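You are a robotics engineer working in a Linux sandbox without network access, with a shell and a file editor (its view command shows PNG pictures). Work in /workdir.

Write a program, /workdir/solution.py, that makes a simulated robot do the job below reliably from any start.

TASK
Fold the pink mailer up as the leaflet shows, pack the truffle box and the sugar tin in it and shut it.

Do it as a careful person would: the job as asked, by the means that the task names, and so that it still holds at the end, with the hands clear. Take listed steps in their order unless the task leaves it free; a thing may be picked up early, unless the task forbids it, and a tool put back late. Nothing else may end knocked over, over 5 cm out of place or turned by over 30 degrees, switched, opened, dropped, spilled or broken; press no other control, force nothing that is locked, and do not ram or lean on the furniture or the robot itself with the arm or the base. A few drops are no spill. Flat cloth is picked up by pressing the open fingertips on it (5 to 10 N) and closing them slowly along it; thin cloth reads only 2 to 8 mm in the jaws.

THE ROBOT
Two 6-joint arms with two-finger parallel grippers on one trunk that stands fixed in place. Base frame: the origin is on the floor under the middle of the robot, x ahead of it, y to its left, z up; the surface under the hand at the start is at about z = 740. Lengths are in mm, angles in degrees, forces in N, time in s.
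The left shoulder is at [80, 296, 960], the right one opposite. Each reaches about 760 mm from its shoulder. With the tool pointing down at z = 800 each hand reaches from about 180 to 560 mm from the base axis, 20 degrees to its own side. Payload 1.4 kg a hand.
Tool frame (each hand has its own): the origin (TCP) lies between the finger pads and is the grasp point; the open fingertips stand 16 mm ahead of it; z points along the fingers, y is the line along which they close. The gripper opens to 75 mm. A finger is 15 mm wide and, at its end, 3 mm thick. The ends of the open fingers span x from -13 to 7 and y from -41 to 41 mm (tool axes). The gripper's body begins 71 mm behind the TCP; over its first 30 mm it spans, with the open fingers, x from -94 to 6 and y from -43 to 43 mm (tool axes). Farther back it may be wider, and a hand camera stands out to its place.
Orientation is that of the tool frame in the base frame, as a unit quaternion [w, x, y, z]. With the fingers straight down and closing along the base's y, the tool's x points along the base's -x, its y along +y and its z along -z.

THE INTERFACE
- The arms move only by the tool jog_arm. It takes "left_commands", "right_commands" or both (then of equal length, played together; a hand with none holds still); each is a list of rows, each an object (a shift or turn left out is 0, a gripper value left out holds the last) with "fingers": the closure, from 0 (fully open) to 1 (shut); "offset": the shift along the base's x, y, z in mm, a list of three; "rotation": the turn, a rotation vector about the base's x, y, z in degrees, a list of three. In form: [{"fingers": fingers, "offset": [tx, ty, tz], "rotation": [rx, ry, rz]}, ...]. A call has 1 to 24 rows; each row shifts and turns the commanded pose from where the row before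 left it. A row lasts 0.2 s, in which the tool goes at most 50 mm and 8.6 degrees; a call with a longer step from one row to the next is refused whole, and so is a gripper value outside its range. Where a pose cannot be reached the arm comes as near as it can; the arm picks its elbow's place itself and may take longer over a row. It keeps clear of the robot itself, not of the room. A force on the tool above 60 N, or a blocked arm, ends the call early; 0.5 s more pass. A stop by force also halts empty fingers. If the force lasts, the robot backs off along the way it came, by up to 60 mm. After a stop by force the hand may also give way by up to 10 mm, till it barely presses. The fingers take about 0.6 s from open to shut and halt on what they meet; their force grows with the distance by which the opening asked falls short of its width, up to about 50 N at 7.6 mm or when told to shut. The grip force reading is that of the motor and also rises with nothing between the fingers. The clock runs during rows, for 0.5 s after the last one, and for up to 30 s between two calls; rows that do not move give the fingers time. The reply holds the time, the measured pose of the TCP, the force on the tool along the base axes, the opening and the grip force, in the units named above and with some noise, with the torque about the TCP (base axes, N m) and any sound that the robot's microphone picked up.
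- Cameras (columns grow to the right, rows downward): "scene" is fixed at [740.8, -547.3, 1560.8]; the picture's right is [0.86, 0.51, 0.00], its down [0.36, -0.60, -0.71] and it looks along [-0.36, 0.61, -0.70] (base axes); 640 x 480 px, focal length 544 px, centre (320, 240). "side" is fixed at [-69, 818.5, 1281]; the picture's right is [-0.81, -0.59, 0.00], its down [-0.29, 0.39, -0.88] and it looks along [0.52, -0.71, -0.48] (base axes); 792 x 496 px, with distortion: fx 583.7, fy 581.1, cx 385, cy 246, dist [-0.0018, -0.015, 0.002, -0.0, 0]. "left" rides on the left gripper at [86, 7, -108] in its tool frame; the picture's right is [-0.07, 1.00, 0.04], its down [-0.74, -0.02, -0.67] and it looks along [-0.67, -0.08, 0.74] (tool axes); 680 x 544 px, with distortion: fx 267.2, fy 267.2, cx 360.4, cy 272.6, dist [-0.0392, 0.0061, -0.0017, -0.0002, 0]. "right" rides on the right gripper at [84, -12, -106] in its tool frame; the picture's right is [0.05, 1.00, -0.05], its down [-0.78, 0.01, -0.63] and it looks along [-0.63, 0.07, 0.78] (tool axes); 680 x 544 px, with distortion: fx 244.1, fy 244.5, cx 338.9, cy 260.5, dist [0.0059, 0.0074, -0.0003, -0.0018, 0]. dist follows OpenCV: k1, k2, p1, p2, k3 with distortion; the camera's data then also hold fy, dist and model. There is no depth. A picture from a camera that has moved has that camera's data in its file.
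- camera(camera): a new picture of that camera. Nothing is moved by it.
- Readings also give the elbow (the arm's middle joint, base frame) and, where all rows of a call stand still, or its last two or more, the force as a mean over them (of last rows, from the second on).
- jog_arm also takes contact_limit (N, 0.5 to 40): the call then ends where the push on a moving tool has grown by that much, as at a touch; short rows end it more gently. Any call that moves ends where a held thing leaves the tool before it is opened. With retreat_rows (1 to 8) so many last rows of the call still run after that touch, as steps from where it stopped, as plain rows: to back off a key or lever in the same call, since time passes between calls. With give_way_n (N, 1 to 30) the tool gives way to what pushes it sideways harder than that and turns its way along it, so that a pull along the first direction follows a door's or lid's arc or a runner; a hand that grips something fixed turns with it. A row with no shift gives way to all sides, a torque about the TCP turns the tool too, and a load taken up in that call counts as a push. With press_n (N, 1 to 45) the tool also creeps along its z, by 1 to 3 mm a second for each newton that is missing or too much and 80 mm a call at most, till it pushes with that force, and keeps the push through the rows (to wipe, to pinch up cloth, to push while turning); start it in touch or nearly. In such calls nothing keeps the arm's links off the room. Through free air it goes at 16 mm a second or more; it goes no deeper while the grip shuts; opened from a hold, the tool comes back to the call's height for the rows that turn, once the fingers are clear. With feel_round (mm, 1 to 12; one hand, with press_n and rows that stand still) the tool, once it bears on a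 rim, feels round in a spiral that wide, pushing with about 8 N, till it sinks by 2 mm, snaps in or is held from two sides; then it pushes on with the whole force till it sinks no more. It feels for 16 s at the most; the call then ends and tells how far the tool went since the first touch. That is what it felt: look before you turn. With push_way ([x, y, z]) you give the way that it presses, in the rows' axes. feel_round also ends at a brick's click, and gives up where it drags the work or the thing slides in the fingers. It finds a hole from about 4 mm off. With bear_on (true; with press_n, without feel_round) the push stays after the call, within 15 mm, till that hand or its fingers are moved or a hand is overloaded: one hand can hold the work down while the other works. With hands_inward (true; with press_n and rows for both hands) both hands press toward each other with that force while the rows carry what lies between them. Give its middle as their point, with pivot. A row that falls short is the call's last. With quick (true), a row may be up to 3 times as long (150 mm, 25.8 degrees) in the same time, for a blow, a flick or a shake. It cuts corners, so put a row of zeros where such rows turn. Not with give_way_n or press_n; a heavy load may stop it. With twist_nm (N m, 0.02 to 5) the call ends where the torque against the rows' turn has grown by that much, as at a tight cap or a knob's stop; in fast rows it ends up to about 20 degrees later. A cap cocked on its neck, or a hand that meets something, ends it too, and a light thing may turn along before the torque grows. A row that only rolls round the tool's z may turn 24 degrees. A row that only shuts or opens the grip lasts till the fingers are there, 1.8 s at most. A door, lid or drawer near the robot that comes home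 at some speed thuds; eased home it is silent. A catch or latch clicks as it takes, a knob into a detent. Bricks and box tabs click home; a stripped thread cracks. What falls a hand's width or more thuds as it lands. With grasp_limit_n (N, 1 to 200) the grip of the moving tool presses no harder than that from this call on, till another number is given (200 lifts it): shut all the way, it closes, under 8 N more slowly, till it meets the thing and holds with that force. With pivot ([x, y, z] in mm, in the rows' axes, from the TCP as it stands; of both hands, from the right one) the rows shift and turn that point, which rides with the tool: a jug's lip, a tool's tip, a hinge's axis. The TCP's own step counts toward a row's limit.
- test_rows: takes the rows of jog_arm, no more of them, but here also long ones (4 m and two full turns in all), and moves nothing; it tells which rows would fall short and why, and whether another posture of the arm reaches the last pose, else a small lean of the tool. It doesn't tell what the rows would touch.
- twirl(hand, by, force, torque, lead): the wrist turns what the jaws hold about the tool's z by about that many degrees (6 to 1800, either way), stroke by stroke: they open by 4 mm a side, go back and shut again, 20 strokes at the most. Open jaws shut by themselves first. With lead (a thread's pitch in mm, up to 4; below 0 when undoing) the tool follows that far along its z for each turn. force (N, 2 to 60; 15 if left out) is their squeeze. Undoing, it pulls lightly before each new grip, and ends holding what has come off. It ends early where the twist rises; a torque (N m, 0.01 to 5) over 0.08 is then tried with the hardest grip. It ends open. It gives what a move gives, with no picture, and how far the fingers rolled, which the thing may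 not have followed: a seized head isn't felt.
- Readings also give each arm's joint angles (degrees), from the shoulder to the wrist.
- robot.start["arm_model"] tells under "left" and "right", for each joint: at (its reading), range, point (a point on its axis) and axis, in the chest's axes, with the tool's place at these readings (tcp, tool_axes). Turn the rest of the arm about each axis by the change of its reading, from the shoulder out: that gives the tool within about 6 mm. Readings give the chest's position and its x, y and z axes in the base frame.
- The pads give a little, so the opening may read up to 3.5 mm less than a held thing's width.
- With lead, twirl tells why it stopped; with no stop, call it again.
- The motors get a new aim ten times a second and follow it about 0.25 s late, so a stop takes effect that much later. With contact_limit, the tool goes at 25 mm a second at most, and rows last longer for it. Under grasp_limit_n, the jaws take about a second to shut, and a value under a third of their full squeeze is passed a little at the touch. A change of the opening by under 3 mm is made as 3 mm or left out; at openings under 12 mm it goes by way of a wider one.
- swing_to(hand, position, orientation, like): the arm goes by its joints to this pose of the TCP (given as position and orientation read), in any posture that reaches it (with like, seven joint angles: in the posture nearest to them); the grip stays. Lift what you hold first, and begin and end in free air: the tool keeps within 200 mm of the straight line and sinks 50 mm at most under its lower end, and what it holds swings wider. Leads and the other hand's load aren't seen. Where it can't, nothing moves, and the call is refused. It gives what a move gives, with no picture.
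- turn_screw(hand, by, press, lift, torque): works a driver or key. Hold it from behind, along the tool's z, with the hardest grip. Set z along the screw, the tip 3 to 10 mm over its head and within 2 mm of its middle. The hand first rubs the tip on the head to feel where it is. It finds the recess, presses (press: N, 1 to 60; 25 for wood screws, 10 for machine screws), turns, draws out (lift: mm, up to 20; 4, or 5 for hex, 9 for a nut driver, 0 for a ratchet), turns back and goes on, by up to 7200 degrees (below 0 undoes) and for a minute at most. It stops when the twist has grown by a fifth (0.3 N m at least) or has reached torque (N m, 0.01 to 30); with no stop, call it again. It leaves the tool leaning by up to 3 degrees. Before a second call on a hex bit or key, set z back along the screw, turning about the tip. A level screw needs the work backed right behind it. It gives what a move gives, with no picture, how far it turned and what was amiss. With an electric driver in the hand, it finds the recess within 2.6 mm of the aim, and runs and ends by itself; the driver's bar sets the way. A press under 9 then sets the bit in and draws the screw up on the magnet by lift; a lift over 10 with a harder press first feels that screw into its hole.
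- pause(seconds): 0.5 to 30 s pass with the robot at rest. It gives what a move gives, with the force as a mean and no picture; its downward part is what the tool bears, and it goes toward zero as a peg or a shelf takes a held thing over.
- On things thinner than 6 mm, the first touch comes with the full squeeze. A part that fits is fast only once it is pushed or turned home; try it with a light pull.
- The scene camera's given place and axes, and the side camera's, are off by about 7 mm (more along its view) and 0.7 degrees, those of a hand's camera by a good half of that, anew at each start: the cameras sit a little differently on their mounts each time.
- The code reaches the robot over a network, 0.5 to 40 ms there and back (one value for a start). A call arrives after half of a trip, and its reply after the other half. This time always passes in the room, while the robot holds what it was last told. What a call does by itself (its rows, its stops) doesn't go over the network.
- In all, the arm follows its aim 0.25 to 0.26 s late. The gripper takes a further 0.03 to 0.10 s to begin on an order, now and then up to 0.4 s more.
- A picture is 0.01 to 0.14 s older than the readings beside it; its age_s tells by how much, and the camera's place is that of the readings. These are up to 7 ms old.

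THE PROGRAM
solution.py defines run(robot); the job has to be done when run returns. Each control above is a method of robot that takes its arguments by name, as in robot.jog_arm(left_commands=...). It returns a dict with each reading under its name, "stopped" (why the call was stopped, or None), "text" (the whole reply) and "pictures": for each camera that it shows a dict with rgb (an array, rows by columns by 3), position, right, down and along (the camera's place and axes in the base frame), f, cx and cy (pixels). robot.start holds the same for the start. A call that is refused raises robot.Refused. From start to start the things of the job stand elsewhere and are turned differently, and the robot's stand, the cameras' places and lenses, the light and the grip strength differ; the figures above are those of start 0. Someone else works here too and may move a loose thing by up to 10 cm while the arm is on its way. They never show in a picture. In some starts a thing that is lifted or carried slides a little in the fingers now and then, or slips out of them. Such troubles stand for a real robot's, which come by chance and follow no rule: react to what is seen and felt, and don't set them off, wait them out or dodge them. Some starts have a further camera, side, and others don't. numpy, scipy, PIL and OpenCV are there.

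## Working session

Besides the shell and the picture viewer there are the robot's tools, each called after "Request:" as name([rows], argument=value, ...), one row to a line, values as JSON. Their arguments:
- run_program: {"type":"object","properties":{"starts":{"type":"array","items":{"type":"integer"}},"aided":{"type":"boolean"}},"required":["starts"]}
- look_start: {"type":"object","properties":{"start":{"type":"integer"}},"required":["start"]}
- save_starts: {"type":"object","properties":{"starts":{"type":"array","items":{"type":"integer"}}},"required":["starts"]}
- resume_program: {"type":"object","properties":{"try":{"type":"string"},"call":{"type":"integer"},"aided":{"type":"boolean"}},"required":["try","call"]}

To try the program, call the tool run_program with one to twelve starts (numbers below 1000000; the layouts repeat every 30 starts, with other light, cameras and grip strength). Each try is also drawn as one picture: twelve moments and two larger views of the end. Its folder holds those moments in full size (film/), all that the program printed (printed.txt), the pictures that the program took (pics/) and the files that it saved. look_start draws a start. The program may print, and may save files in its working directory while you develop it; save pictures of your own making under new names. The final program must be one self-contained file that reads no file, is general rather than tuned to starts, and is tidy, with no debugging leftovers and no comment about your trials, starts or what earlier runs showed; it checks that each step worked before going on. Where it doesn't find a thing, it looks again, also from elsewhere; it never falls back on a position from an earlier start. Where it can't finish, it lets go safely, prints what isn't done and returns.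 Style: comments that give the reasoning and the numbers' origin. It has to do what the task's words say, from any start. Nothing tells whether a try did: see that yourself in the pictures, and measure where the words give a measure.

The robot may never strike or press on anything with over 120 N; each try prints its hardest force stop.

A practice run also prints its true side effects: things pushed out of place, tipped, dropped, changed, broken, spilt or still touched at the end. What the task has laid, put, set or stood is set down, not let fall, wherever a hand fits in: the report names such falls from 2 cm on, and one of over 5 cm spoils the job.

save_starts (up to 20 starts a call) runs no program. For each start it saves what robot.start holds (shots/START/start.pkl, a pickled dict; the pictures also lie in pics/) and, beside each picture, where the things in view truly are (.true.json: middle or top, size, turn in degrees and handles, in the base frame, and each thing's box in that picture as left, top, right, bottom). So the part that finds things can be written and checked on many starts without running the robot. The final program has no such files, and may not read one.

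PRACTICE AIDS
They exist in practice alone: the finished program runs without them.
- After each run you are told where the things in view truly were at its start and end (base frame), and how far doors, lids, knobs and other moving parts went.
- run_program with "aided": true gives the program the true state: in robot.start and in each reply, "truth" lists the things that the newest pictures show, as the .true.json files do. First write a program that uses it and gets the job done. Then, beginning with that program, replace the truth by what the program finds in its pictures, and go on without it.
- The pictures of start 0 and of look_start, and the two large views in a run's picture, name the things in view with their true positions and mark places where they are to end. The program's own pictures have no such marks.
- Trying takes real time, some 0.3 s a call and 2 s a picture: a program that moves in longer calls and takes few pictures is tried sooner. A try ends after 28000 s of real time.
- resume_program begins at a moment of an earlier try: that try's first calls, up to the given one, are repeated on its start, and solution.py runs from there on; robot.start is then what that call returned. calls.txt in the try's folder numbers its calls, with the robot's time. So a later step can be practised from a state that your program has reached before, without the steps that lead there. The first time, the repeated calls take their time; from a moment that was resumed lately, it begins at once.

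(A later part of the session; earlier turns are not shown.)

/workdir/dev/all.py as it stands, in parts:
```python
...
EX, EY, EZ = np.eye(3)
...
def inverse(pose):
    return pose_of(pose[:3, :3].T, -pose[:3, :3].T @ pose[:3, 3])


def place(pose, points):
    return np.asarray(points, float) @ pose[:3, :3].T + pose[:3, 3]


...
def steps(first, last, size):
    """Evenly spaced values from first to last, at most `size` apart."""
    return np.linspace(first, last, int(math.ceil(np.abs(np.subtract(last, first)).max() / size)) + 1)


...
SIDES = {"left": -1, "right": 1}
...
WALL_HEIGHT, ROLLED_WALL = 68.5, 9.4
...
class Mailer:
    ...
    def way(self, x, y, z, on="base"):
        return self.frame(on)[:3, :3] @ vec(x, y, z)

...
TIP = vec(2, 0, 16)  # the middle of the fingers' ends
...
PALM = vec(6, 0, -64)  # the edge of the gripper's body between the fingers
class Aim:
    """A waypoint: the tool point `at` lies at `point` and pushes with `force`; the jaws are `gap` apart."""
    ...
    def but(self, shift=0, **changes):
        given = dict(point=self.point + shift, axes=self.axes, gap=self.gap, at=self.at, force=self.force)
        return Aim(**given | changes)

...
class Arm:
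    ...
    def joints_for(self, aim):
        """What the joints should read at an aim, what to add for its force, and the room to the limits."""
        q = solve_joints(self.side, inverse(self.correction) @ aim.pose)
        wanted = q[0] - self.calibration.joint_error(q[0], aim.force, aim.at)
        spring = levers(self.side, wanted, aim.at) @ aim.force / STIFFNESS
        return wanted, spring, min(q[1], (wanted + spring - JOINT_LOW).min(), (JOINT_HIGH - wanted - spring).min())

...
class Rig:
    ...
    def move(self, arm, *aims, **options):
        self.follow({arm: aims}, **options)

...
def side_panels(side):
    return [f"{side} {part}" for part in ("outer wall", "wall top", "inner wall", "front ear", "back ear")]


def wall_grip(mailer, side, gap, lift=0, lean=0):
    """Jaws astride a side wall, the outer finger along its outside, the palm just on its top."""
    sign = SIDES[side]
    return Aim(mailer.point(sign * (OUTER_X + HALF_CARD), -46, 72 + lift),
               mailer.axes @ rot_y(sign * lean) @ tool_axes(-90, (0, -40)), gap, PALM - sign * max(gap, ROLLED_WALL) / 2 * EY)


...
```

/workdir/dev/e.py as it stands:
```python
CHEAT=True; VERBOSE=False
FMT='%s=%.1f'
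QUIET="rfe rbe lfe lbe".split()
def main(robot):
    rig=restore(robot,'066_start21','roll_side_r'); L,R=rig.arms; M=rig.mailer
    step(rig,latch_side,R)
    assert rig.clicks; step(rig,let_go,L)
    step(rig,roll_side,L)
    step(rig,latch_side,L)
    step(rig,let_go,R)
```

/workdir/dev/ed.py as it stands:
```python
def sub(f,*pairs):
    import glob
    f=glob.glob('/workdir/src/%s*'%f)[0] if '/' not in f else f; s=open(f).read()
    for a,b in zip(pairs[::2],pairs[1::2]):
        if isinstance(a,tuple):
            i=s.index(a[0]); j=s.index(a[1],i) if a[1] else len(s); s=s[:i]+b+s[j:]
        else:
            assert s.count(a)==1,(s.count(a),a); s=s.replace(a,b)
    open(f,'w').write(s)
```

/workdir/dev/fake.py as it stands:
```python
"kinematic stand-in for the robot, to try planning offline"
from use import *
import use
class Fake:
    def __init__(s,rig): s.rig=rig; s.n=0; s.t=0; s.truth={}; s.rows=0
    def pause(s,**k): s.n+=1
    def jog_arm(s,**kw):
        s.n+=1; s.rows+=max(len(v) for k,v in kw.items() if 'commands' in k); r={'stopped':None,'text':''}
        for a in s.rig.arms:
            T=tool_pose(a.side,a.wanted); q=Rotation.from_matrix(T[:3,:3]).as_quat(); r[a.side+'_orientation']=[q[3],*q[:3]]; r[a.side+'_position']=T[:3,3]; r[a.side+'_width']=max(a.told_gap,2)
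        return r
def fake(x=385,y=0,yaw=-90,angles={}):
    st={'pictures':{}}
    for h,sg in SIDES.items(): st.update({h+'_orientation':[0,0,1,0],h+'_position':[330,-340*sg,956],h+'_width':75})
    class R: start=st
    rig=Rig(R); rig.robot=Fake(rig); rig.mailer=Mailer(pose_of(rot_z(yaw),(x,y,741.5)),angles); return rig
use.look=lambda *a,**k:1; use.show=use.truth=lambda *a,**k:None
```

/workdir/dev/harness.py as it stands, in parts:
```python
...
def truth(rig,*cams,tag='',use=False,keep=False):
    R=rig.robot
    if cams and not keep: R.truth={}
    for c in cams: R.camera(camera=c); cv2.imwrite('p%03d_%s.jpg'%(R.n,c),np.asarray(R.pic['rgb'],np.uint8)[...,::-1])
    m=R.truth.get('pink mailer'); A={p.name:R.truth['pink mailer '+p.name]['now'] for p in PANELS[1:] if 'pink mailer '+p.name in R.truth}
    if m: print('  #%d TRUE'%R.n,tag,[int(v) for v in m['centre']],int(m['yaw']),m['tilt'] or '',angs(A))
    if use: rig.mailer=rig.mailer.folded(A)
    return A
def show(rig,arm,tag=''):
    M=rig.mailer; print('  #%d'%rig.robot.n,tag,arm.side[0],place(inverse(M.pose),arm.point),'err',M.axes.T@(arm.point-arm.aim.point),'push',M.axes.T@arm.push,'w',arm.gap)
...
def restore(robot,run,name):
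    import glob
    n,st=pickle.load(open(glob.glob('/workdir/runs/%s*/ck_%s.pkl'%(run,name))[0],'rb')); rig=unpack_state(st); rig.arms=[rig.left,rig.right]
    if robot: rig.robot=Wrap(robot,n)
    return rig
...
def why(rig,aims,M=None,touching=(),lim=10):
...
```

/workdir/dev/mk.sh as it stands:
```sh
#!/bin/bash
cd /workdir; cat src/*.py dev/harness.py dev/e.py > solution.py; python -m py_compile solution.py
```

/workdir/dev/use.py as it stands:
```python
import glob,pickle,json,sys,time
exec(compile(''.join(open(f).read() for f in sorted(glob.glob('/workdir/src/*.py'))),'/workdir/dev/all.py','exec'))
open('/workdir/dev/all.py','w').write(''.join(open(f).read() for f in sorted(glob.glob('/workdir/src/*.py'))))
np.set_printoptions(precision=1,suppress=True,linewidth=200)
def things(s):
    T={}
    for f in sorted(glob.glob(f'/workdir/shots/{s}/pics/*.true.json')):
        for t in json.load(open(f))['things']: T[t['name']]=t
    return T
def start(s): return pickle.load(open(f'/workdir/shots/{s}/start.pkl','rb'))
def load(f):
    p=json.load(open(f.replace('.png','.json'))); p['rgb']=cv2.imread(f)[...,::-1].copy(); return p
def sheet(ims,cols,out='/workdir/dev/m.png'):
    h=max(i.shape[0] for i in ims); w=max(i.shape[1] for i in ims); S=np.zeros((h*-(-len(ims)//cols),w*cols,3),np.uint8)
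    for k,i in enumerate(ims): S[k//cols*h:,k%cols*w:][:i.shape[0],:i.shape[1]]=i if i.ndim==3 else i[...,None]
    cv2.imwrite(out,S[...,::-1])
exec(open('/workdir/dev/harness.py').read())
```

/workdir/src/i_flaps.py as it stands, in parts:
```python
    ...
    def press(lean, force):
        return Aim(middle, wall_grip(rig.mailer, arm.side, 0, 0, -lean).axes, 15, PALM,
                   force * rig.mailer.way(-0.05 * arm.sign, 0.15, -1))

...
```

View /workdir/dev/m.png

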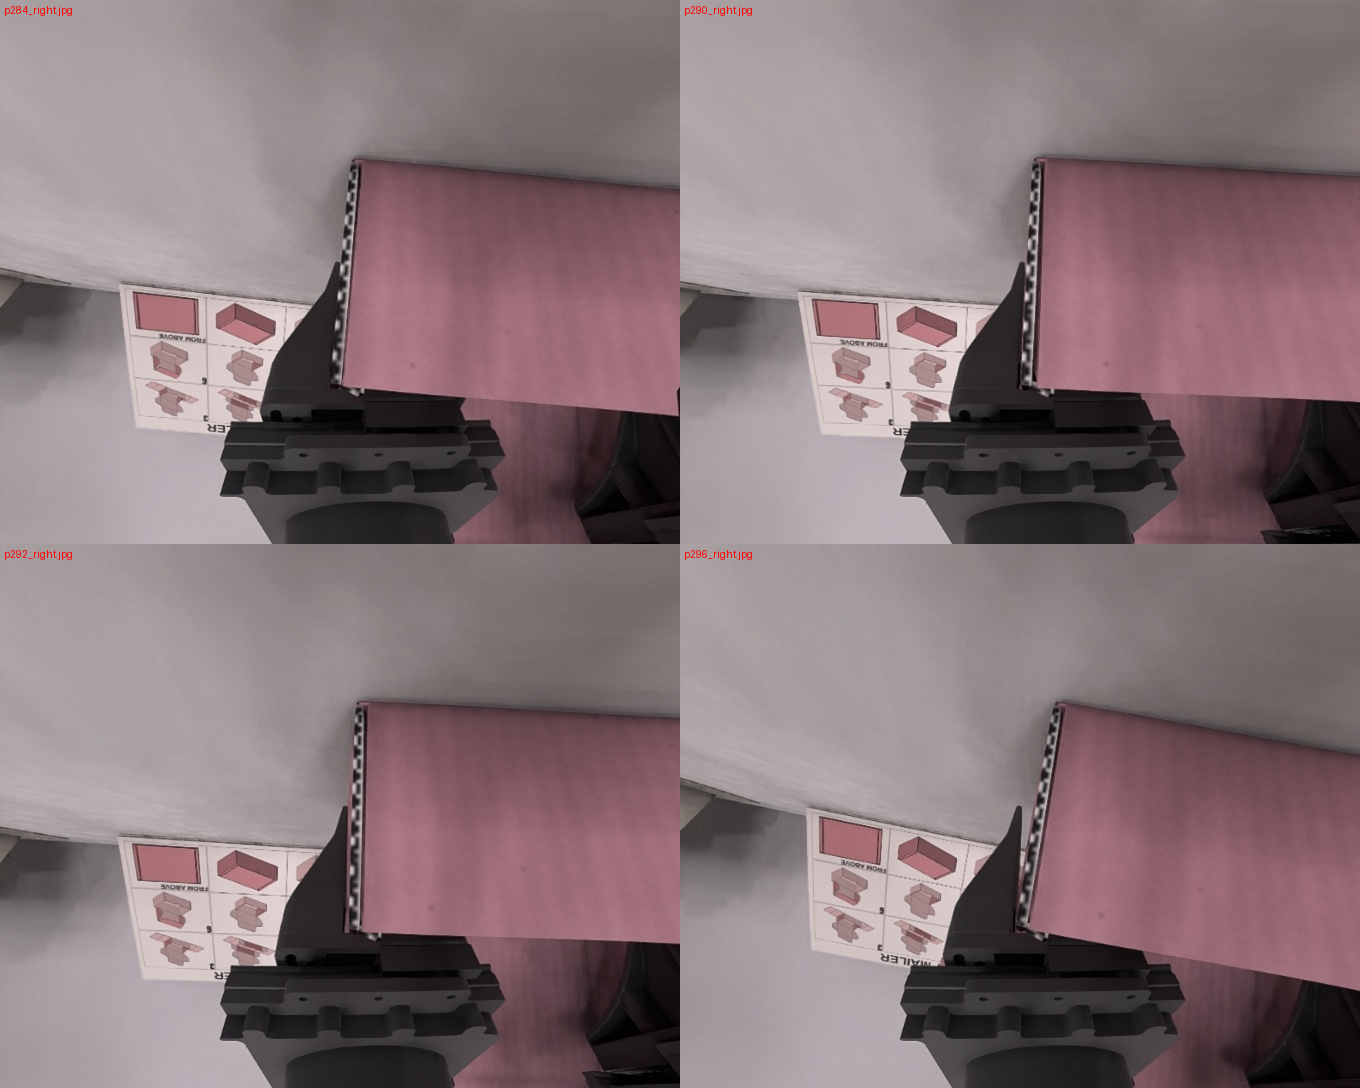

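```bash
cd /workdir/runs; for r in 061 062 066 067 068 069 070; do echo "--- $r"; grep -v "^CK" ${r}_start21/printed.txt | sed -e 's/\[38., .., 74.\] -8.//' -e 's/TRUE//' -e 's/[lr][fb]e=[0-9.]* *//g' -e 's/low=4[0-9.]* lwt=[0-9.]* liw=[0-9.]*//' -e 's/  */ /g' | tail -n 24 | cut -c1-110; done
```

```text
--- 061
 #217 bw=87.4 row=89.8 rwt=72.2 riw=106.9
 #219 bw=87.5 row=89.8 rwt=72.2 riw=106.9
== plumb_front_wall_r
 {'side': 'right', 'lean': 22} [-87.3 14.5] [ 0. 6. -8.]
 #222 r [ 55.7 -61.1 53.7] err [ 0.7 -0.2 -1.2] push [ 0.1 -0. 0.4] w 2.5
 #223 fw=87.7 bw=87.6 row=89.8 rwt=72.1 riw=107.0
 #225 fw=87.7 bw=87.6 row=89.8 rwt=72.1 riw=107.0
-9 l lbe f(-21,-10)
 #229 r [86.7 0.6 72.5] err [-1.3 0.6 1.5] push [-0.1 0.2 -5.9] w 0.0
 #230 bw=87.6 row=89.8 rwt=74.7 riw=104.5
 #231 heard: click, click
 #231 r [87.3 2.2 72. ] err [-0.7 2.2 1. ] push [ 0.1 -0.3 -9.7] w 0.0
 #232 bw=87.6 row=89.7 rwt=81.1 riw=98.2
2 #233 r [87.1 3.6 73.4] err [-0.9 3.6 2.4] push [ -0.1 -0.2 -15.2] w 0.0
 #234 bw=87.6 row=89.7 rwt=81.1 riw=98.2
2 #235 r [86.7 2.4 71.2] err [-1.3 2.4 0.2] push [ 0.1 -0.5 -19.3] w 0.0
 #236 bw=87.6 row=89.8 rwt=94.7 riw=85.6
2 #237 r [88.1 2.5 69.6] err [ 0.1 2.5 -1.4] push [ -0. -0.7 -24.8] w 0.0
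 #238 bw=87.7 row=89.8 rwt=94.7 riw=85.6
2 #239 r [88. 1.2 97.7] err [-0. 1.2 1.7] push [-0.3 0.3 -1. ] w 0.0
 #240 bw=87.8 row=89.6 rwt=93.7 riw=85.7
2
--- 062
 #226 r [ 93.7 -49.8 72.2] err [-0.8 -2.2 -0.7] push [ 0.9 0.6 -5.7] w 9.1
 #227 fw=88.1 bw=87.8 row=89.9 rwt=72.1 riw=108.0
 #228 r [ 93.6 -49.2 72.5] err [-0.9 -1.5 -0.5] push [ 0.7 0.5 -10. ] w 9.2
 #229 fw=88.1 bw=87.8 row=89.9 rwt=72.2 riw=107.9
 #230 r [ 93.5 -48.1 73.1] err [-1. -0.5 0.2] push [ 0.5 0.4 -15.2] w 9.4
 #231 fw=88.1 bw=87.8 row=89.8 rwt=74.7 riw=105.5
 #232 heard: click, click
 #232 r [ 92.7 -48.3 72.7] err [-1.7 -0.6 -0.2] push [ -0.3 0.2 -19.7] w 9.4
 #233 fw=88.1 bw=87.8 row=89.7 rwt=80.1 riw=100.2
2 #234 r [ 92.5 -48.3 72.8] err [-2. -0.6 -0.1] push [ -1.6 0.4 -25.2] w 9.4
 #235 fw=88.1 bw=87.8 row=89.9 rwt=80.4 riw=99.9
2 #237 r [ 92.9 -47.6 72.7] err [-1.5 -0. -0.2] push [ 0.8 -0.6 1. ] w 59.9
 #238 fw=88.2 bw=87.9 row=89.6 rwt=80.3 riw=99.0
2 #240 r [ 92.9 -47.6 72.7] err [-1.5 -0. -0.2] push [ 0.8 -0.6 1. ] w 59.9
 #241 fw=88.2 bw=88.0 row=89.6 rwt=80.3 riw=99.0
2
--- 066
== roll_side_r
 room 3
 ('0', '-9 l lbe f(4,5)') [-86.9 18.2] [ 0. 6. -8.]
 {'side': 'right', 'across': 20, 'slant': 42} [-86.9 18.2] [ 0. 6. -8.]
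 #273 r [86. 8.7 28. ] err [-0.2 2.7 9.1] push [-1.5 3.1 -8.5] w 8.4
 #274 bw=86 row=90 rwt=54 riw=125
 #275 bw=86 row=90 rwt=54 riw=125
== latch_side_r
 #276 r [ 89.3 -42.9 74.5] err [-0.8 3.1 2.5] push [ -0.6 -1.1 -15. ] w 9.6
 #277 fw=87 bw=86 row=90 rwt=58 riw=121
 #278 r [ 82.8 -43.7 72.9] err [-7.3 2.3 0.9] push [ 0.4 -1.6 -14.1] w 18.4
 #279 fw=87 bw=86 row=90 rwt=71 riw=103
 #280 r [ 82.3 -43.6 73.5] err [-7.8 2.4 1.5] push [ -0.7 -0.8 -21.1] w 18.6
 #281 fw=87 bw=86 row=90 rwt=71 riw=103
 #282 r [ 83.1 -45.2 72.7] err [-7. 0.8 0.7] push [ -1.4 -0.6 -26.3] w 18.7
 #283 fw=87 bw=86 row=90 rwt=71 riw=103
 #284 r [ 84.2 -45.2 69.4] err [-5.9 0.8 -2.6] push [ -1.9 -1.5 -29.3] w 18.6
 #285 fw=87 bw=86 row=90 rwt=71 riw=103
 #287 fw=87 bw=86 row=52 rwt=39 riw=72
FAIL AssertionError() []
--- 067
== latch_side_r
 #276 r [ 88.3 -43.4 74.3] err [-1.8 2.6 2.3] push [ -0.4 -0.6 -15.2] w 9.6
 #277 fw=87 bw=86 row=90 rwt=58 riw=120
 #278 r [ 83.2 -43.6 73.5] err [-6.9 2.4 1.5] push [ -0.3 -0.9 -16.9] w 15.8
 #279 fw=87 bw=86 row=90 rwt=69 riw=107
 #280 r [ 84.9 -44.1 72.6] err [-5.2 1.9 0.6] push [ 2.2 -1.9 -4.5] w 10.6
 #281 fw=87 bw=86 row=90 rwt=69 riw=111
 #282 r [ 83.4 -43.5 73.7] err [-6.7 2.5 1.7] push [ 0.4 -1.4 -14.7] w 10.2
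 #283 fw=87 bw=86 row=90 rwt=69 riw=111
 #284 r [ 83.3 -43.8 73.6] err [-6.8 2.2 1.6] push [ -0.5 -1.3 -20.9] w 14.3
 #285 fw=87 bw=86 row=90 rwt=70 riw=108
 #286 r [ 84.8 -43.7 72.8] err [-5.3 2.3 0.8] push [ 2.2 -2.1 -4.3] w 10.4
 #287 fw=87 bw=86 row=90 rwt=68 riw=112
 #288 r [ 83.9 -43.2 74.1] err [-6.2 2.8 2.1] push [ -0.7 -1.4 -21.1] w 10.1
 #289 fw=87 bw=86 row=90 rwt=68 riw=112
 #290 r [ 84.9 -45.2 69.6] err [-5.2 0.8 -2.4] push [ -1. -2.5 -24.6] w 14.3
 #291 fw=87 bw=86 row=90 rwt=70 riw=107
 #292 r [ 84.6 -43.4 72.7] err [-5.5 2.6 0.7] push [ 2.6 -2.6 -3.6] w 11.5
 #293 fw=87 bw=86 row=90 rwt=68 riw=110
 #294 r [ 85. -45.1 70. ] err [-5.1 0.9 -2. ] push [ -1.2 -2.4 -25.2] w 11.5
 #295 fw=87 bw=86 row=90 rwt=69 riw=110
 #297 fw=87 bw=86 row=52 rwt=40 riw=72
FAIL AssertionError() []
--- 068
== latch_side_r
 #276 r [ 87.9 -43.8 74.6] err [-2.2 2.2 2.6] push [ -3.2 -0.5 -21.1] w 9.6
 #277 fw=87 bw=86 row=90 rwt=59 riw=120
 #278 r [ 82.2 -43.4 75. ] err [-7.9 2.6 3. ] push [ -1.6 -0.9 -19.6] w 27.4
 #279 fw=87 bw=86 row=89 rwt=59 riw=103
 #280 r [ 88.6 -44.9 73.2] err [-1.5 1.1 1.2] push [ 0.5 -1.3 0.2] w 8.4
 #281 fw=87 bw=86 row=90 rwt=58 riw=121
 #282 r [ 88.7 -44.3 73.7] err [-1.4 1.7 1.7] push [ -4.1 -0.5 -25.1] w 9.0
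 #283 fw=87 bw=86 row=90 rwt=61 riw=119
 #284 r [ 83.6 -44.2 73.9] err [-6.5 1.8 1.9] push [ -2.3 -0.8 -23.3] w 27.8
 #285 fw=87 bw=86 row=89 rwt=60 riw=101
 #286 r [ 88.8 -44.6 73.3] err [-1.3 1.4 1.3] push [ 0.4 -1. 0.1] w 8.4
 #287 fw=87 bw=86 row=90 rwt=59 riw=120
 #288 r [ 89.1 -45.2 71.5] err [-1. 0.8 -0.5] push [ -4.4 -0.9 -28.1] w 9.0
 #289 fw=87 bw=86 row=90 rwt=61 riw=118
 #290 r [ 82.7 -43.9 73.6] err [-7.4 2.1 1.6] push [ -3. -0.6 -27.1] w 27.8
 #291 fw=87 bw=86 row=89 rwt=62 riw=100
 #292 r [ 88.6 -45. 72.7] err [-1.5 1. 0.7] push [ 0.7 -1.4 0.6] w 8.4
 #293 fw=87 bw=86 row=90 rwt=61 riw=118
 #295 fw=87 bw=86 row=52 rwt=34 riw=72
FAIL AssertionError() []
--- 069
 #292 fw=86.1 bw=85.9 row=90.0 rwt=69.5 riw=109.2
 #293 r [ 89. -44.2 72. ] err [-1.1 1.8 0. ] push [ 0.2 -1.8 -1.1] w 8.3
 #294 fw=86.0 bw=86.0 row=90.0 rwt=68.2 riw=111.8
 #295 r [ 88.9 -45.3 69.5] err [-1.2 0.7 -2.5] push [ -2.4 -2. -25.9] w 9.2
 #296 fw=86.0 bw=86.0 row=89.9 rwt=73.2 riw=106.9
 #297 heard: click, click
 #297 r [ 82.1 -44.5 69.4] err [-8. 1.5 -2.6] push [ -1.3 -1.4 -25.2] w 19.4
 #298 fw=86.2 bw=86.1 row=90.4 rwt=94.1 riw=86.3
 #300 fw=86.2 bw=86.1 row=89.6 rwt=94.5 riw=84.9
== let_go_l
 #302 fw=86.2 bw=86.1 row=89.6 rwt=94.5 riw=84.9
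== roll_side_l
 room 3
 ('0', '-4 r riw f(5,14); -3 r row f(-4,-48); -3 r rwt f(-4,-48)') [ 94.8 -46. ] [-0. 6.4 -7.7]
 {'side': 'left', 'across': 20, 'slant': 42} [ 94.8 -46. ] [-0. 6.4 -7.7]
 #309 l [-82.1 6.2 26.3] err [4.1 0.2 7.4] push [ 1.9 5.6 -11.4] w 10.6
 #310 fw=87.9 bw=87.3 low=90.5 lwt=48.7 liw=127.0 row=90.3 rwt=94.0 riw=86.4
 #311 fw=87.9 bw=87.3 low=90.5 lwt=49.3 liw=126.7 row=90.3 rwt=94.0 riw=86.4
== latch_side_l
 #312 l [-85.6 -45.9 80.8] err [4.5 0.1 8.8] push [ 4.5 5.4 -29.3] w 8.6
 #313 fw=88.0 bw=87.3 low=90.4 lwt=58.6 liw=120.9 row=90.3 rwt=94.0 riw=86.4
 stopped in row 1 (left hand): the force on the tool passed its limit at 67 N (the readings are from after the
 #315 1 fw=88.0 bw=87.3 low=89.7 lwt=57.5 liw=113.7 row=89.6 rwt=93.9 riw=86.5
FAIL Trouble('a move ended early: stopped in row 1 (left hand): the force on the tool passed its limit at 67 N
--- 070
 #277 r [ 82.4 -42.7 74. ] err [-4.7 3.3 2. ] push [ -1.2 -2. -19. ] w 13.8
 #278 fw=87 bw=86 row=90 rwt=70 riw=107
 #279 heard: click, click
 #279 r [ 83.8 -42.7 72.3] err [-3.3 3.3 0.3] push [ -1.8 -2.5 -22.2] w 16.2
 #280 fw=88 bw=86 row=90 rwt=81 riw=98
 #282 fw=88 bw=86 row=90 rwt=81 riw=98
== let_go_l
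 #284 fw=88 bw=86 row=90 rwt=81 riw=98
== roll_side_l
 room 3
 ('0', '-5 r riw f(5,14); -3 r row f(-4,-48); -3 r rwt f(-4,-48)') [ 94.8 -46. ] [-0. 6.4 -7.7]
 {'side': 'left', 'across': 20, 'slant': 42} [ 94.8 -46. ] [-0. 6.4 -7.7]
 #291 l [-82.4 9.5 28.1] err [3.8 3.5 9.3] push [ 2.1 5. -11.2] w 11.0
 #292 fw=88 bw=87 low=90 lwt=46 liw=128 row=90 rwt=81 riw=100
 #293 fw=88 bw=87 low=90 lwt=47 liw=128 row=90 rwt=81 riw=100
== latch_side_l
 #295 l [-81.5 -43.4 72.1] err [5.6 2.6 0.1] push [ 0.6 -2.1 -17.2] w 13.4
 #296 fw=88 bw=87 low=90 lwt=61 liw=116 row=90 rwt=81 riw=100
 #297 l [-80.8 -44.7 70.2] err [ 6.3 1.3 -1.8] push [ 0.5 -2.7 -19.3] w 15.2
 #298 fw=88 bw=87 low=90 lwt=76 liw=103 row=90 rwt=81 riw=100
 #299 left hand out of reach, approached as far as the arm can: row 1 (row 1: the arm would meet the robot's b
 out of reach [3.5, -3.6, 14.7] [-2.9, 0.4, 12.5]
 #300 fw=88 bw=87 low=90 lwt=76 liw=103 row=90 rwt=81 riw=100
FAIL Trouble('a move ended early: out of reach') [('step', 1450), ('latch_side', 1374), ('move', 758), ('follo
```

```bash
cd /workdir/dev; cat > p.py <<'EOF'
from ed import sub
sub('i_',('    rig.move(arm, press(5, 2), rest=1)','        if rig.clicks >= heard'),
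'''    for force in (36, 42):
        rig.move(arm, press(5, 2), press(13, 2), press(13, force))
        show(rig, arm); truth(rig, arm.side)
        rig.move(arm, *(press(lean, force) for lean in steps(12.5, 8, 0.6)))
        show(rig, arm); truth(rig, arm.side)
        rig.move(arm, *(press(lean, force) for lean in steps(7.5, 2, 0.6)))
        show(rig, arm); truth(rig, arm.side)
''')
EOF
python p.py; ./mk.sh
```

```text
(no output)
```

Request:
resume_program(try="066_start21", call=275, aided=true)

```text
start 21: the program crashed; ended at 562 s after 15 calls; force stops 0; side effects: gift left back ear is still touched; picture: runs/074_start21/film.png
truly, at the start (base frame, mm): pink mailer middle [382.0, 38.0, 747.0], turned -86.0 degrees; truffle box middle [544.0, 301.0, 755.0], turned 23.0 degrees; pink mailer inside top [386.0, 38.0, 748.0], turned -86.0 degrees; sugar tin middle [346.0, -356.0, 754.0], turned 160.0 degrees; pink mailer right front ear middle [300.0, -85.0, 747.0], turned to -0.0 degrees (shut 90.0, open 0.0); pink mailer right wall top middle [394.0, -126.0, 746.0], turned to 0.0 degrees (shut 90.0, open 0.0); pink mailer right outer wall middle [392.0, -89.0, 747.0], turned to -0.0 degrees (shut 90.0, open 0.0); pink mailer right inner wall middle [397.0, -162.0, 746.0], turned to 0.0 degrees (shut 90.0, open 0.0); copper post middle [259.0, 445.0, 776.0], turned 49.0 degrees; copper post middle [250.0, 502.0, 776.0], turned -23.0 degrees; copper post middle [292.0, 380.0, 776.0], turned -50.0 degrees; pink mailer front wall middle [290.0, 30.0, 747.0], turned to 0.0 degrees (shut 90.0, open 0.0); copper post middle [254.0, 605.0, 776.0], turned -49.0 degrees; pink mailer right back ear middle [482.0, -71.0, 747.0],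 turned to -0.0 degrees (shut 90.0, open 0.0); pink mailer back wall middle [474.0, 45.0, 747.0], turned to 0.0 degrees (shut 90.0, open 0.0); napkin holder middle [477.0, 493.0, 760.0], turned -79.0 degrees
truly, at the end (base frame, mm): pink mailer middle [383.0, 43.0, 746.0], turned -85.0 degrees; truffle box middle [544.0, 301.0, 755.0], turned 23.0 degrees; sugar tin middle [346.0, -356.0, 754.0], turned 160.0 degrees; pink mailer left back ear middle [410.0, 135.0, 780.0], turned to 91.2 degrees (shut 90.0, open 0.0); pink mailer left outer wall middle [374.0, 158.0, 772.0], turned to 48.9 degrees (shut 90.0, open 0.0); pink mailer left front ear middle [342.0, 130.0, 780.0], turned to 87.7 degrees (shut 90.0, open 0.0); pink mailer right inner wall middle [392.0, -60.0, 815.0], turned to 72.1 degrees (shut 90.0, open 0.0); pink mailer left wall top middle [372.0, 182.0, 800.0], turned to 4.2 degrees (shut 90.0, open 0.0); pink mailer right wall top middle [394.0, -92.0, 803.0], turned to 40.0 degrees (shut 90.0, open 0.0); pink mailer left inner wall middle [371.0, 190.0, 835.0], turned to 25.9 degrees (shut 90.0, open 0.0); pink mailer right front ear middle [357.0, -51.0, 780.0], turned to 88.3 degrees (shut 90.0, open 0.0); pink mailer right outer wall middle [393.0, -71.0, 773.0], turned to 51.8 degrees (shut 90.0, open 0.0); pink mailer left lid wing middle [441.0, 155.0, 871.0], turned to 0.2 degrees (shut 90.0, open 0.0); pink mailer right back ear middle [425.0, -45.0, 780.0], turned to 88.5 degrees (shut 90.0, open 0.0); pink mailer right lid wing middle [458.0, -59.0, 871.0], turned to 0.6 degrees (shut 90.0, open 0.0); pink mailer back wall middle [444.0, 48.0, 780.0], turned to 86.7 degrees (shut 90.0, open 0.0)
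truly, parts that move: pink mailer right front ear turns from 90 (shut) to 0 (open) degrees: -0 at the start, -0 to 91.7 on the way, 88.3 at the end; pink mailer right wall top turns from 90 (shut) to 0 (open) degrees: 0 at the start, 0 to 71.1 on the way, 40 at the end; pink mailer right outer wall turns from 90 (shut) to 0 (open) degrees: -0 at the start, -0 to 90.5 on the way, 51.8 at the end; pink mailer right inner wall turns from 90 (shut) to 0 (open) degrees: 0 at the start, 0 to 124.9 on the way, 72.1 at the end; pink mailer front wall turns from 90 (shut) to 0 (open) degrees: 0 at the start, 0 to 87.1 on the way, 86.9 at the end; pink mailer right back ear turns from 90 (shut) to 0 (open) degrees: -0 at the start, -0 to 91.6 on the way, 88.5 at the end; pink mailer back wall turns from 90 (shut) to 0 (open) degrees: 0 at the start, 0 to 86.7 on the way, 86.7 at the end; pink mailer left back ear turns from 90 (shut) to 0 (open) degrees: 90.4 at the start, 90 to 91.8 on the way, 91.2 at the end
== latch_side_r
  #276  r [ 81.8 -39.9  71.6] err [-5.3  6.1 -0.4] push [ -0.8   2.6 -30.5] w 14.3
  #277 TRUE  [382, 38, 746] -85  fw=87.1 bw=85.7 low=49.1 lwt=4.2 liw=25.9 row=90.4 rwt=58.4 riw=121.1
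  #278  r [ 85.7 -39.9  70.6] err [-1.4  6.1 -1.4] push [ -1.4   2.3 -31. ] w 13.1
  #279 TRUE  [382, 38, 746] -85  fw=87.0 bw=85.8 low=49.1 lwt=4.2 liw=25.9 row=90.4 rwt=64.3 riw=115.2
  #280  r [ 86.7 -40.   70.1] err [-0.4  6.  -1.9] push [ -2.1   1.9 -32.8] w 13.4
  #281 TRUE  [382, 38, 746] -85  fw=87.0 bw=85.8 low=49.1 lwt=4.2 liw=25.9 row=89.8 rwt=69.7 riw=108.9
  #282  r [ 80.  -42.8  70.7] err [-7.1  3.2 -1.3] push [ -0.3   4.  -35. ] w 12.4
  #283 TRUE  [382, 41, 746] -86  fw=87.0 bw=85.9 low=49.0 lwt=4.2 liw=25.9 row=90.4 rwt=62.6 riw=117.1
  #284  r [ 80.5 -40.4  70.8] err [-6.6  5.6 -1.2] push [ -0.6   3.4 -35.3] w 15.5
  #285 TRUE  [382, 41, 746] -86  fw=86.9 bw=86.0 low=49.0 lwt=4.2 liw=25.9 row=90.4 rwt=69.5 riw=105.3
   stopped in row 8 (right hand): the held thing left the tool; the commanded pose is now the measured one [-0.2, -0.1, -0.2] [-0.3, 0.8, 2.6]
  #287  r [ 82.6 -37.9  69.8] err [-4.5  8.1 -2.2] push [ -2.    3.3 -37.9] w 14.3
  #288 TRUE  [384, 43, 746] -85  fw=86.9 bw=86.3 low=49.0 lwt=4.2 liw=25.9 row=89.6 rwt=71.1 riw=105.0
  #290 TRUE  [383, 43, 746] -85  fw=86.9 bw=86.7 low=48.9 lwt=4.2 liw=25.9 row=51.8 rwt=40.0 riw=72.1
CK latch_side_r call 290 t 562
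FAIL AssertionError() []
```

```bash
cd /workdir/dev
cat > p.py <<'EOF'
from ed import sub
sub('i_',('def latch_side',''),
'''def pry(mailer, side, gap, force):
    """Jaws that are canted on the rolled wall: the outer finger's root bears on its top, the inner fingertip
    low on its inside.  A push that acts 70 mm farther in presses both on, and springs the jaws open."""
    grip = wall_grip(mailer, side, gap, lean=-math.degrees((gap - ROLLED_WALL) / 62))
    point = mailer.point(20 * SIDES[side], -30, 60)
    return Aim(point, grip.axes, gap - force / 6, place(inverse(grip.pose), point), force * mailer.way(0, 0.1, -1))


def latch_side(rig, arm):
    """The roll leaves the wall's top steep and the tabs short of their slots.  As canted jaws open, the inner
    fingertip drags the inner wall down, till both tabs click home."""
    heard = rig.clicks
    for gap in steps(11, 31, 3.4):
        rig.move(arm, pry(rig.mailer, arm.side, gap, 32), rest=1)
        print(place(inverse(rig.mailer.pose) @ arm.pose, [PALM, TIP]).ravel(), arm.gap); truth(rig, arm.side)
        if rig.clicks >= heard + 2 and gap > 22:
            break
    free = wall_grip(rig.mailer, arm.side, 0).but(gap=44)
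    rig.move(arm, pry(rig.mailer, arm.side, gap, 0), free, free.but(10 * EZ), free.but(70 * EZ - 30 * free.axes[:, 2]))
''')
EOF
python p.py; cat > t.py <<'EOF'
from fake import *
rig=restore(None,'066_start21','roll_side_r'); L,R=rig.arms
for g in (11,20,31):
    a=pry(rig.mailer,'right',g,32); print(g,R.joints_for(a)[1],why(rig,{R:a,L:L.aim},None,side_panels('right'),30),place(inverse(rig.mailer.pose)@a.pose,[(6,g/2,16),(6,-g/2,-64)]))
EOF
python t.py; ./mk.sh
```

```text
11 [-0.6  8.8  5.2 16.3 -6.3 -6.2] -17 r own [ 42  41 129  12 -30  27]; -7 l lbe f(4,9); -6 r riw h(-6,-68) [[ 85.4   5.4  10.5]
 [ 94.8 -46.   72. ]]
20 [-0.6  8.9  5.1 13.4 -3.3 -4.9] -9 r own [ 45  43 124  16 -33  27]; -7 r riw h(-6,-68); -7 r rwt h(-6,-68) [[ 85.5   5.4   8.2]
 [ 94.8 -46.   72. ]]
31 [-0.6  8.9  4.8  9.5  0.2 -3.4] -7 l lbe f(4,9); -5 r riw h(-6,-68); -5 r rwt h(-6,-68) [[ 86.6   5.4   3.8]
 [ 94.8 -46.   72. ]]
```

```bash
cd /workdir/dev; cat > p.py <<'EOF'
from ed import sub
sub('i_','point(20 * SIDES[side], -30, 60)','point(25 * SIDES[side], -40, 60)','mailer.way(0, 0.1, -1))','mailer.way(-0.08 * SIDES[side], 0.17, -1))','steps(11, 31, 3.4)','steps(11, 27.5, 3.4)')
EOF
python p.py; python t.py; ./mk.sh
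```

```text
11 [-0.5  8.3  4.1 11.3 -6.4 -4.4] -7 l lbe f(4,9); -6 r riw h(-6,-68); -6 r rwt h(-6,-68) [[ 85.4   5.4  10.5]
 [ 94.8 -46.   72. ]]
20 [-0.5  8.3  4.   8.3 -3.5 -3. ] -7 r riw h(-6,-68); -7 r rwt h(-6,-68); -7 l lbe f(4,9) [[ 85.5   5.4   8.2]
 [ 94.8 -46.   72. ]]
31 [-0.5  8.4  3.7  4.5 -0.1 -1.4] -7 l lbe f(4,9); -5 r riw h(-6,-68); -5 r rwt h(-6,-68) [[ 86.6   5.4   3.8]
 [ 94.8 -46.   72. ]]
```

Request:
resume_program(try="066_start21", call=275, aided=true)

```text
start 21: the program crashed; ended at 543 s after 4 calls; force stops 1, the hardest at 85 N; side effects: gift left back ear is still touched; gift right roll is still touched; picture: runs/075_start21/film.png
truly, at the start (base frame, mm): pink mailer middle [382.0, 38.0, 747.0], turned -86.0 degrees; truffle box middle [544.0, 301.0, 755.0], turned 23.0 degrees; pink mailer inside top [386.0, 38.0, 748.0], turned -86.0 degrees; sugar tin middle [346.0, -356.0, 754.0], turned 160.0 degrees; pink mailer right front ear middle [300.0, -85.0, 747.0], turned to -0.0 degrees (shut 90.0, open 0.0); pink mailer right wall top middle [394.0, -126.0, 746.0], turned to 0.0 degrees (shut 90.0, open 0.0); pink mailer right outer wall middle [392.0, -89.0, 747.0], turned to -0.0 degrees (shut 90.0, open 0.0); pink mailer right inner wall middle [397.0, -162.0, 746.0], turned to 0.0 degrees (shut 90.0, open 0.0); copper post middle [259.0, 445.0, 776.0], turned 49.0 degrees; copper post middle [250.0, 502.0, 776.0], turned -23.0 degrees; copper post middle [292.0, 380.0, 776.0], turned -50.0 degrees; pink mailer front wall middle [290.0, 30.0, 747.0], turned to 0.0 degrees (shut 90.0, open 0.0); copper post middle [254.0, 605.0, 776.0], turned -49.0 degrees; pink mailer right back ear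 middle [482.0, -71.0, 747.0], turned to -0.0 degrees (shut 90.0, open 0.0); pink mailer back wall middle [474.0, 45.0, 747.0], turned to 0.0 degrees (shut 90.0, open 0.0); napkin holder middle [477.0, 493.0, 760.0], turned -79.0 degrees
truly, at the end (base frame, mm): pink mailer middle [386.0, 39.0, 748.0], turned -85.0 degrees; truffle box middle [544.0, 301.0, 755.0], turned 23.0 degrees; sugar tin middle [346.0, -356.0, 754.0], turned 160.0 degrees; pink mailer right inner wall middle [393.0, -48.0, 782.0], turned to 89.9 degrees (shut 90.0, open 0.0); pink mailer right outer wall middle [393.0, -55.0, 781.0], turned to 89.6 degrees (shut 90.0, open 0.0); pink mailer left back ear middle [414.0, 130.0, 783.0], turned to 91.1 degrees (shut 90.0, open 0.0); pink mailer right front ear middle [359.0, -54.0, 780.0], turned to 89.5 degrees (shut 90.0, open 0.0); pink mailer left outer wall middle [377.0, 153.0, 774.0], turned to 49.1 degrees (shut 90.0, open 0.0); pink mailer right back ear middle [428.0, -49.0, 782.0], turned to 89.6 degrees (shut 90.0, open 0.0); pink mailer right wall top middle [392.0, -52.0, 815.0], turned to 89.5 degrees (shut 90.0, open 0.0); pink mailer left front ear middle [345.0, 126.0, 781.0], turned to 87.7 degrees (shut 90.0, open 0.0); pink mailer left wall top middle [374.0, 177.0, 802.0], turned to 4.2 degrees (shut 90.0, open 0.0); pink mailer left inner wall middle [373.0, 185.0, 837.0], turned to 25.9 degrees (shut 90.0, open 0.0); pink mailer left lid wing middle [444.0, 150.0, 874.0], turned to 0.2 degrees (shut 90.0, open 0.0); pink mailer back wall middle [447.0, 43.0, 782.0], turned to 85.8 degrees (shut 90.0, open 0.0); pink mailer front wall middle [326.0, 34.0, 780.0], turned to 87.9 degrees (shut 90.0, open 0.0)
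truly, parts that move: pink mailer right front ear turns from 90 (shut) to 0 (open) degrees: -0 at the start, -0 to 90 on the way, 89.5 at the end; pink mailer right wall top turns from 90 (shut) to 0 (open) degrees: 0 at the start, 0 to 89.5 on the way, 89.5 at the end; pink mailer right outer wall turns from 90 (shut) to 0 (open) degrees: -0 at the start, -0 to 90.5 on the way, 89.6 at the end; pink mailer right inner wall turns from 90 (shut) to 0 (open) degrees: 0 at the start, 0 to 124.9 on the way, 89.9 at the end; pink mailer front wall turns from 90 (shut) to 0 (open) degrees: 0 at the start, 0 to 87.9 on the way, 87.9 at the end; pink mailer right back ear turns from 90 (shut) to 0 (open) degrees: -0 at the start, -0 to 90 on the way, 89.6 at the end; pink mailer back wall turns from 90 (shut) to 0 (open) degrees: 0 at the start, 0 to 85.8 on the way, 85.8 at the end; pink mailer left back ear turns from 90 (shut) to 0 (open) degrees: 90.4 at the start, 90.3 to 91.3 on the way, 91.1 at the end
== latch_side_r
[ 87.7 -43.3  84.4  90.8  14.4  29. ] 9.0
  #277 TRUE  [381, 38, 746] -85  bw=85.7 low=49.1 lwt=4.2 liw=25.9 row=90.4 rwt=58.5 riw=121.1
  #278 heard: click, click
   stopped in row 2 (right hand): the force on the tool passed its limit at 85 N (the readings are from after the stop); the commanded pose is now the measured one [0.3, -0.3, 0.3] [1.6, 1.9, 0.4]
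  #279 TRUE  [386, 39, 748] -86 1 fw=87.9 bw=85.8 low=49.1 lwt=4.2 liw=25.9 row=89.6 rwt=89.5 riw=89.9
FAIL Trouble('a move ended early: stopped in row 2 (right hand): the force on the tool passed its limit at 85 N (the readings are from after the stop); the commanded pose is now the measured one') [('step', 1452), ('latch_side', 1376), ('move', 758), ('follow', 752)]
```

```bash
cd /workdir/dev; cat > p.py <<'EOF'
from ed import sub
sub('i_','''    heard = rig.clicks
''','''    heard, astride = rig.clicks, wall_grip(rig.mailer, arm.side, 15)
    rig.move(arm, astride.but(6 * EZ), astride.but(force=-3 * EZ), speed=5, rest=1)
    show(rig, arm); truth(rig, arm.side)
    rig.move(arm, pry(rig.mailer, arm.side, 11, 5).but(gap=5), rest=1)
''')
EOF
python p.py; ./mk.sh
```

```text
(no output)
```

Request:
resume_program(try="066_start21", call=275, aided=true)

```text
start 21: the program crashed; ended at 555 s after 17 calls; force stops 0; side effects: gift left back ear is still touched; picture: runs/076_start21/film.png
truly, at the start (base frame, mm): pink mailer middle [382.0, 38.0, 747.0], turned -86.0 degrees; truffle box middle [544.0, 301.0, 755.0], turned 23.0 degrees; pink mailer inside top [386.0, 38.0, 748.0], turned -86.0 degrees; sugar tin middle [346.0, -356.0, 754.0], turned 160.0 degrees; pink mailer right front ear middle [300.0, -85.0, 747.0], turned to -0.0 degrees (shut 90.0, open 0.0); pink mailer right wall top middle [394.0, -126.0, 746.0], turned to 0.0 degrees (shut 90.0, open 0.0); pink mailer right outer wall middle [392.0, -89.0, 747.0], turned to -0.0 degrees (shut 90.0, open 0.0); pink mailer right inner wall middle [397.0, -162.0, 746.0], turned to 0.0 degrees (shut 90.0, open 0.0); copper post middle [259.0, 445.0, 776.0], turned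 49.0 degrees; copper post middle [250.0, 502.0, 776.0], turned -23.0 degrees; copper post middle [292.0, 380.0, 776.0], turned -50.0 degrees; pink mailer front wall middle [290.0, 30.0, 747.0], turned to 0.0 degrees (shut 90.0, open 0.0); copper post middle [254.0, 605.0, 776.0], turned -49.0 degrees; pink mailer right back ear middle [482.0, -71.0, 747.0], turned to -0.0 degrees (shut 90.0, open 0.0); pink mailer back wall middle [474.0, 45.0, 747.0], turned to 0.0 degrees (shut 90.0, open 0.0); napkin holder middle [477.0, 493.0, 760.0], turned -79.0 degrees
truly, at the end (base frame, mm): pink mailer middle [381.0, 38.0, 746.0], turned -85.0 degrees; truffle box middle [544.0, 301.0, 755.0], turned 23.0 degrees; sugar tin middle [346.0, -356.0, 754.0], turned 160.0 degrees; pink mailer left back ear middle [408.0, 130.0, 780.0], turned to 90.3 degrees (shut 90.0, open 0.0); pink mailer left outer wall middle [371.0, 153.0, 772.0], turned to 48.8 degrees (shut 90.0, open 0.0); pink mailer left front ear middle [339.0, 126.0, 780.0], turned to 87.6 degrees (shut 90.0, open 0.0); pink mailer left wall top middle [370.0, 177.0, 800.0], turned to 4.2 degrees (shut 90.0, open 0.0); pink mailer right inner wall middle [389.0, -65.0, 815.0], turned to 72.1 degrees (shut 90.0, open 0.0); pink mailer left inner wall middle [369.0, 185.0, 835.0], turned to 25.9 degrees (shut 90.0, open 0.0); pink mailer right wall top middle [391.0, -96.0, 803.0], turned to 39.4 degrees (shut 90.0, open 0.0); pink mailer right front ear middle [354.0, -55.0, 780.0], turned to 88.3 degrees (shut 90.0, open 0.0); pink mailer right lid wing middle [457.0, -63.0, 871.0], turned to 0.6 degrees (shut 90.0, open 0.0); pink mailer left lid wing middle [440.0, 150.0, 871.0], turned to 0.2 degrees (shut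 90.0, open 0.0); pink mailer right outer wall middle [390.0, -76.0, 773.0], turned to 51.7 degrees (shut 90.0, open 0.0); pink mailer right back ear middle [423.0, -50.0, 780.0], turned to 88.2 degrees (shut 90.0, open 0.0); pink mailer back wall middle [442.0, 43.0, 780.0], turned to 86.0 degrees (shut 90.0, open 0.0)
truly, parts that move: pink mailer right front ear turns from 90 (shut) to 0 (open) degrees: -0 at the start, -0 to 90 on the way, 88.3 at the end; pink mailer right wall top turns from 90 (shut) to 0 (open) degrees: 0 at the start, 0 to 71.6 on the way, 39.4 at the end; pink mailer right outer wall turns from 90 (shut) to 0 (open) degrees: -0 at the start, -0 to 90.5 on the way, 51.7 at the end; pink mailer right inner wall turns from 90 (shut) to 0 (open) degrees: 0 at the start, 0 to 124.9 on the way, 72.1 at the end; pink mailer front wall turns from 90 (shut) to 0 (open) degrees: 0 at the start, 0 to 87.1 on the way, 87 at the end; pink mailer right back ear turns from 90 (shut) to 0 (open) degrees: -0 at the start, -0 to 90 on the way, 88.2 at the end; pink mailer back wall turns from 90 (shut) to 0 (open) degrees: 0 at the start, 0 to 86 on the way, 86 at the end; pink mailer left back ear turns from 90 (shut) to 0 (open) degrees: 90.4 at the start, 90.1 to 90.4 on the way, 90.3 at the end
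== latch_side_r
  #276  r [ 94.7 -42.5  78.8] err [-0.1  3.5  6.8] push [-1.3  0.3 -7.7] w 14.5
  #277 TRUE  [381, 38, 746] -85  fw=87.0 bw=85.6 low=49.1 lwt=4.2 liw=25.9 row=90.4 rwt=48.2 riw=124.3
[ 87.8 -41.3  75.3  91.1  16.5  20. ] 9.4
  #280 TRUE  [381, 38, 746] -85  fw=87.1 bw=85.7 low=49.1 lwt=4.2 liw=25.9 row=90.4 rwt=59.0 riw=120.6
[ 85.  -40.9  71.   92.4  17.7  16.9] 12.1
  #282 TRUE  [381, 38, 746] -85  fw=87.1 bw=85.7 low=49.1 lwt=4.2 liw=25.9 row=90.4 rwt=61.7 riw=118.0
[ 83.6 -40.8  69.7  95.1  17.8  16.3] 16.1
  #284 TRUE  [381, 38, 746] -85  fw=87.1 bw=85.8 low=49.1 lwt=4.2 liw=25.9 row=90.4 rwt=69.8 riw=110.2
[ 82.6 -40.9  69.1  95.5  17.6  15.9] 17.4
  #286 TRUE  [381, 38, 746] -85  fw=87.1 bw=85.8 low=49.1 lwt=4.2 liw=25.9 row=90.4 rwt=71.6 riw=108.5
[ 80.9 -41.   68.1  97.7  17.6  16.1] 21.8
  #288 TRUE  [381, 38, 746] -85  fw=87.1 bw=85.8 low=49.0 lwt=4.2 liw=25.9 row=90.4 rwt=69.9 riw=110.2
[ 79.5 -40.2  66.3  99.2  18.3  15.4] 25.1
  #290 TRUE  [381, 37, 746] -85  fw=87.0 bw=85.9 low=48.9 lwt=4.2 liw=25.9 row=90.4 rwt=70.5 riw=109.6
  #292 TRUE  [381, 38, 746] -85  fw=87.0 bw=86.0 low=48.8 lwt=4.2 liw=25.9 row=51.7 rwt=39.4 riw=72.1
CK latch_side_r call 292 t 555
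FAIL AssertionError() []
```

```bash
cd /workdir/dev
cat > p.py <<'EOF'
from ed import sub
sub('i_',('def pry',''),
'''def pry(mailer, side, gap, force, cant):
    """Jaws that are canted on the rolled wall: the outer finger's root bears on its top, the inner fingertip
    low on its inside, each with the force `cant`.  That comes from a push that acts farther in."""
    grip = wall_grip(mailer, side, gap, lean=-math.degrees((gap - ROLLED_WALL) / 62))
    point = mailer.point((87 - 60 * cant / force) * SIDES[side], -46, WALL_HEIGHT)
    return Aim(point, grip.axes, gap - cant / 7, place(inverse(grip.pose), point), force * mailer.way(0, 0.12, -1))


def latch_side(rig, arm):
    """The roll leaves the wall's top steep and the tabs short of their slots.  As canted jaws open, the inner
    fingertip drags the inner wall down, till both tabs click home."""
    heard, astride = rig.clicks, wall_grip(rig.mailer, arm.side, 15)
    rig.move(arm, astride.but(6 * EZ), astride.but(force=-8 * EZ), speed=5, rest=1)
    show(rig, arm); truth(rig, arm.side)
    rig.move(arm, pry(rig.mailer, arm.side, 11, 10, 10).but(gap=6), pry(rig.mailer, arm.side, 11, 38, 28))
    for gap, cant in ((15,28),(17.5,20),(17,14),(19,10),(19,7),(18.5,4),(18,1),(21.5,20),(25,25)):
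        rig.move(arm, pry(rig.mailer, arm.side, gap, 38, cant), rest=1)
        print(cant,place(inverse(rig.mailer.pose) @ arm.pose, [PALM, TIP]).ravel(), arm.gap,end=''); truth(rig, arm.side)
    free = wall_grip(rig.mailer, arm.side, 0).but(gap=44)
    rig.move(arm, pry(rig.mailer, arm.side, gap, 1, 0), free, free.but(10 * EZ), free.but(70 * EZ - 30 * free.axes[:, 2]))
''')
EOF
python p.py; sed -i 's/^QUIET=.*/QUIET="rfe rbe lfe lbe fw bw".split()/' e.py; ./mk.sh
```

```text
(no output)
```

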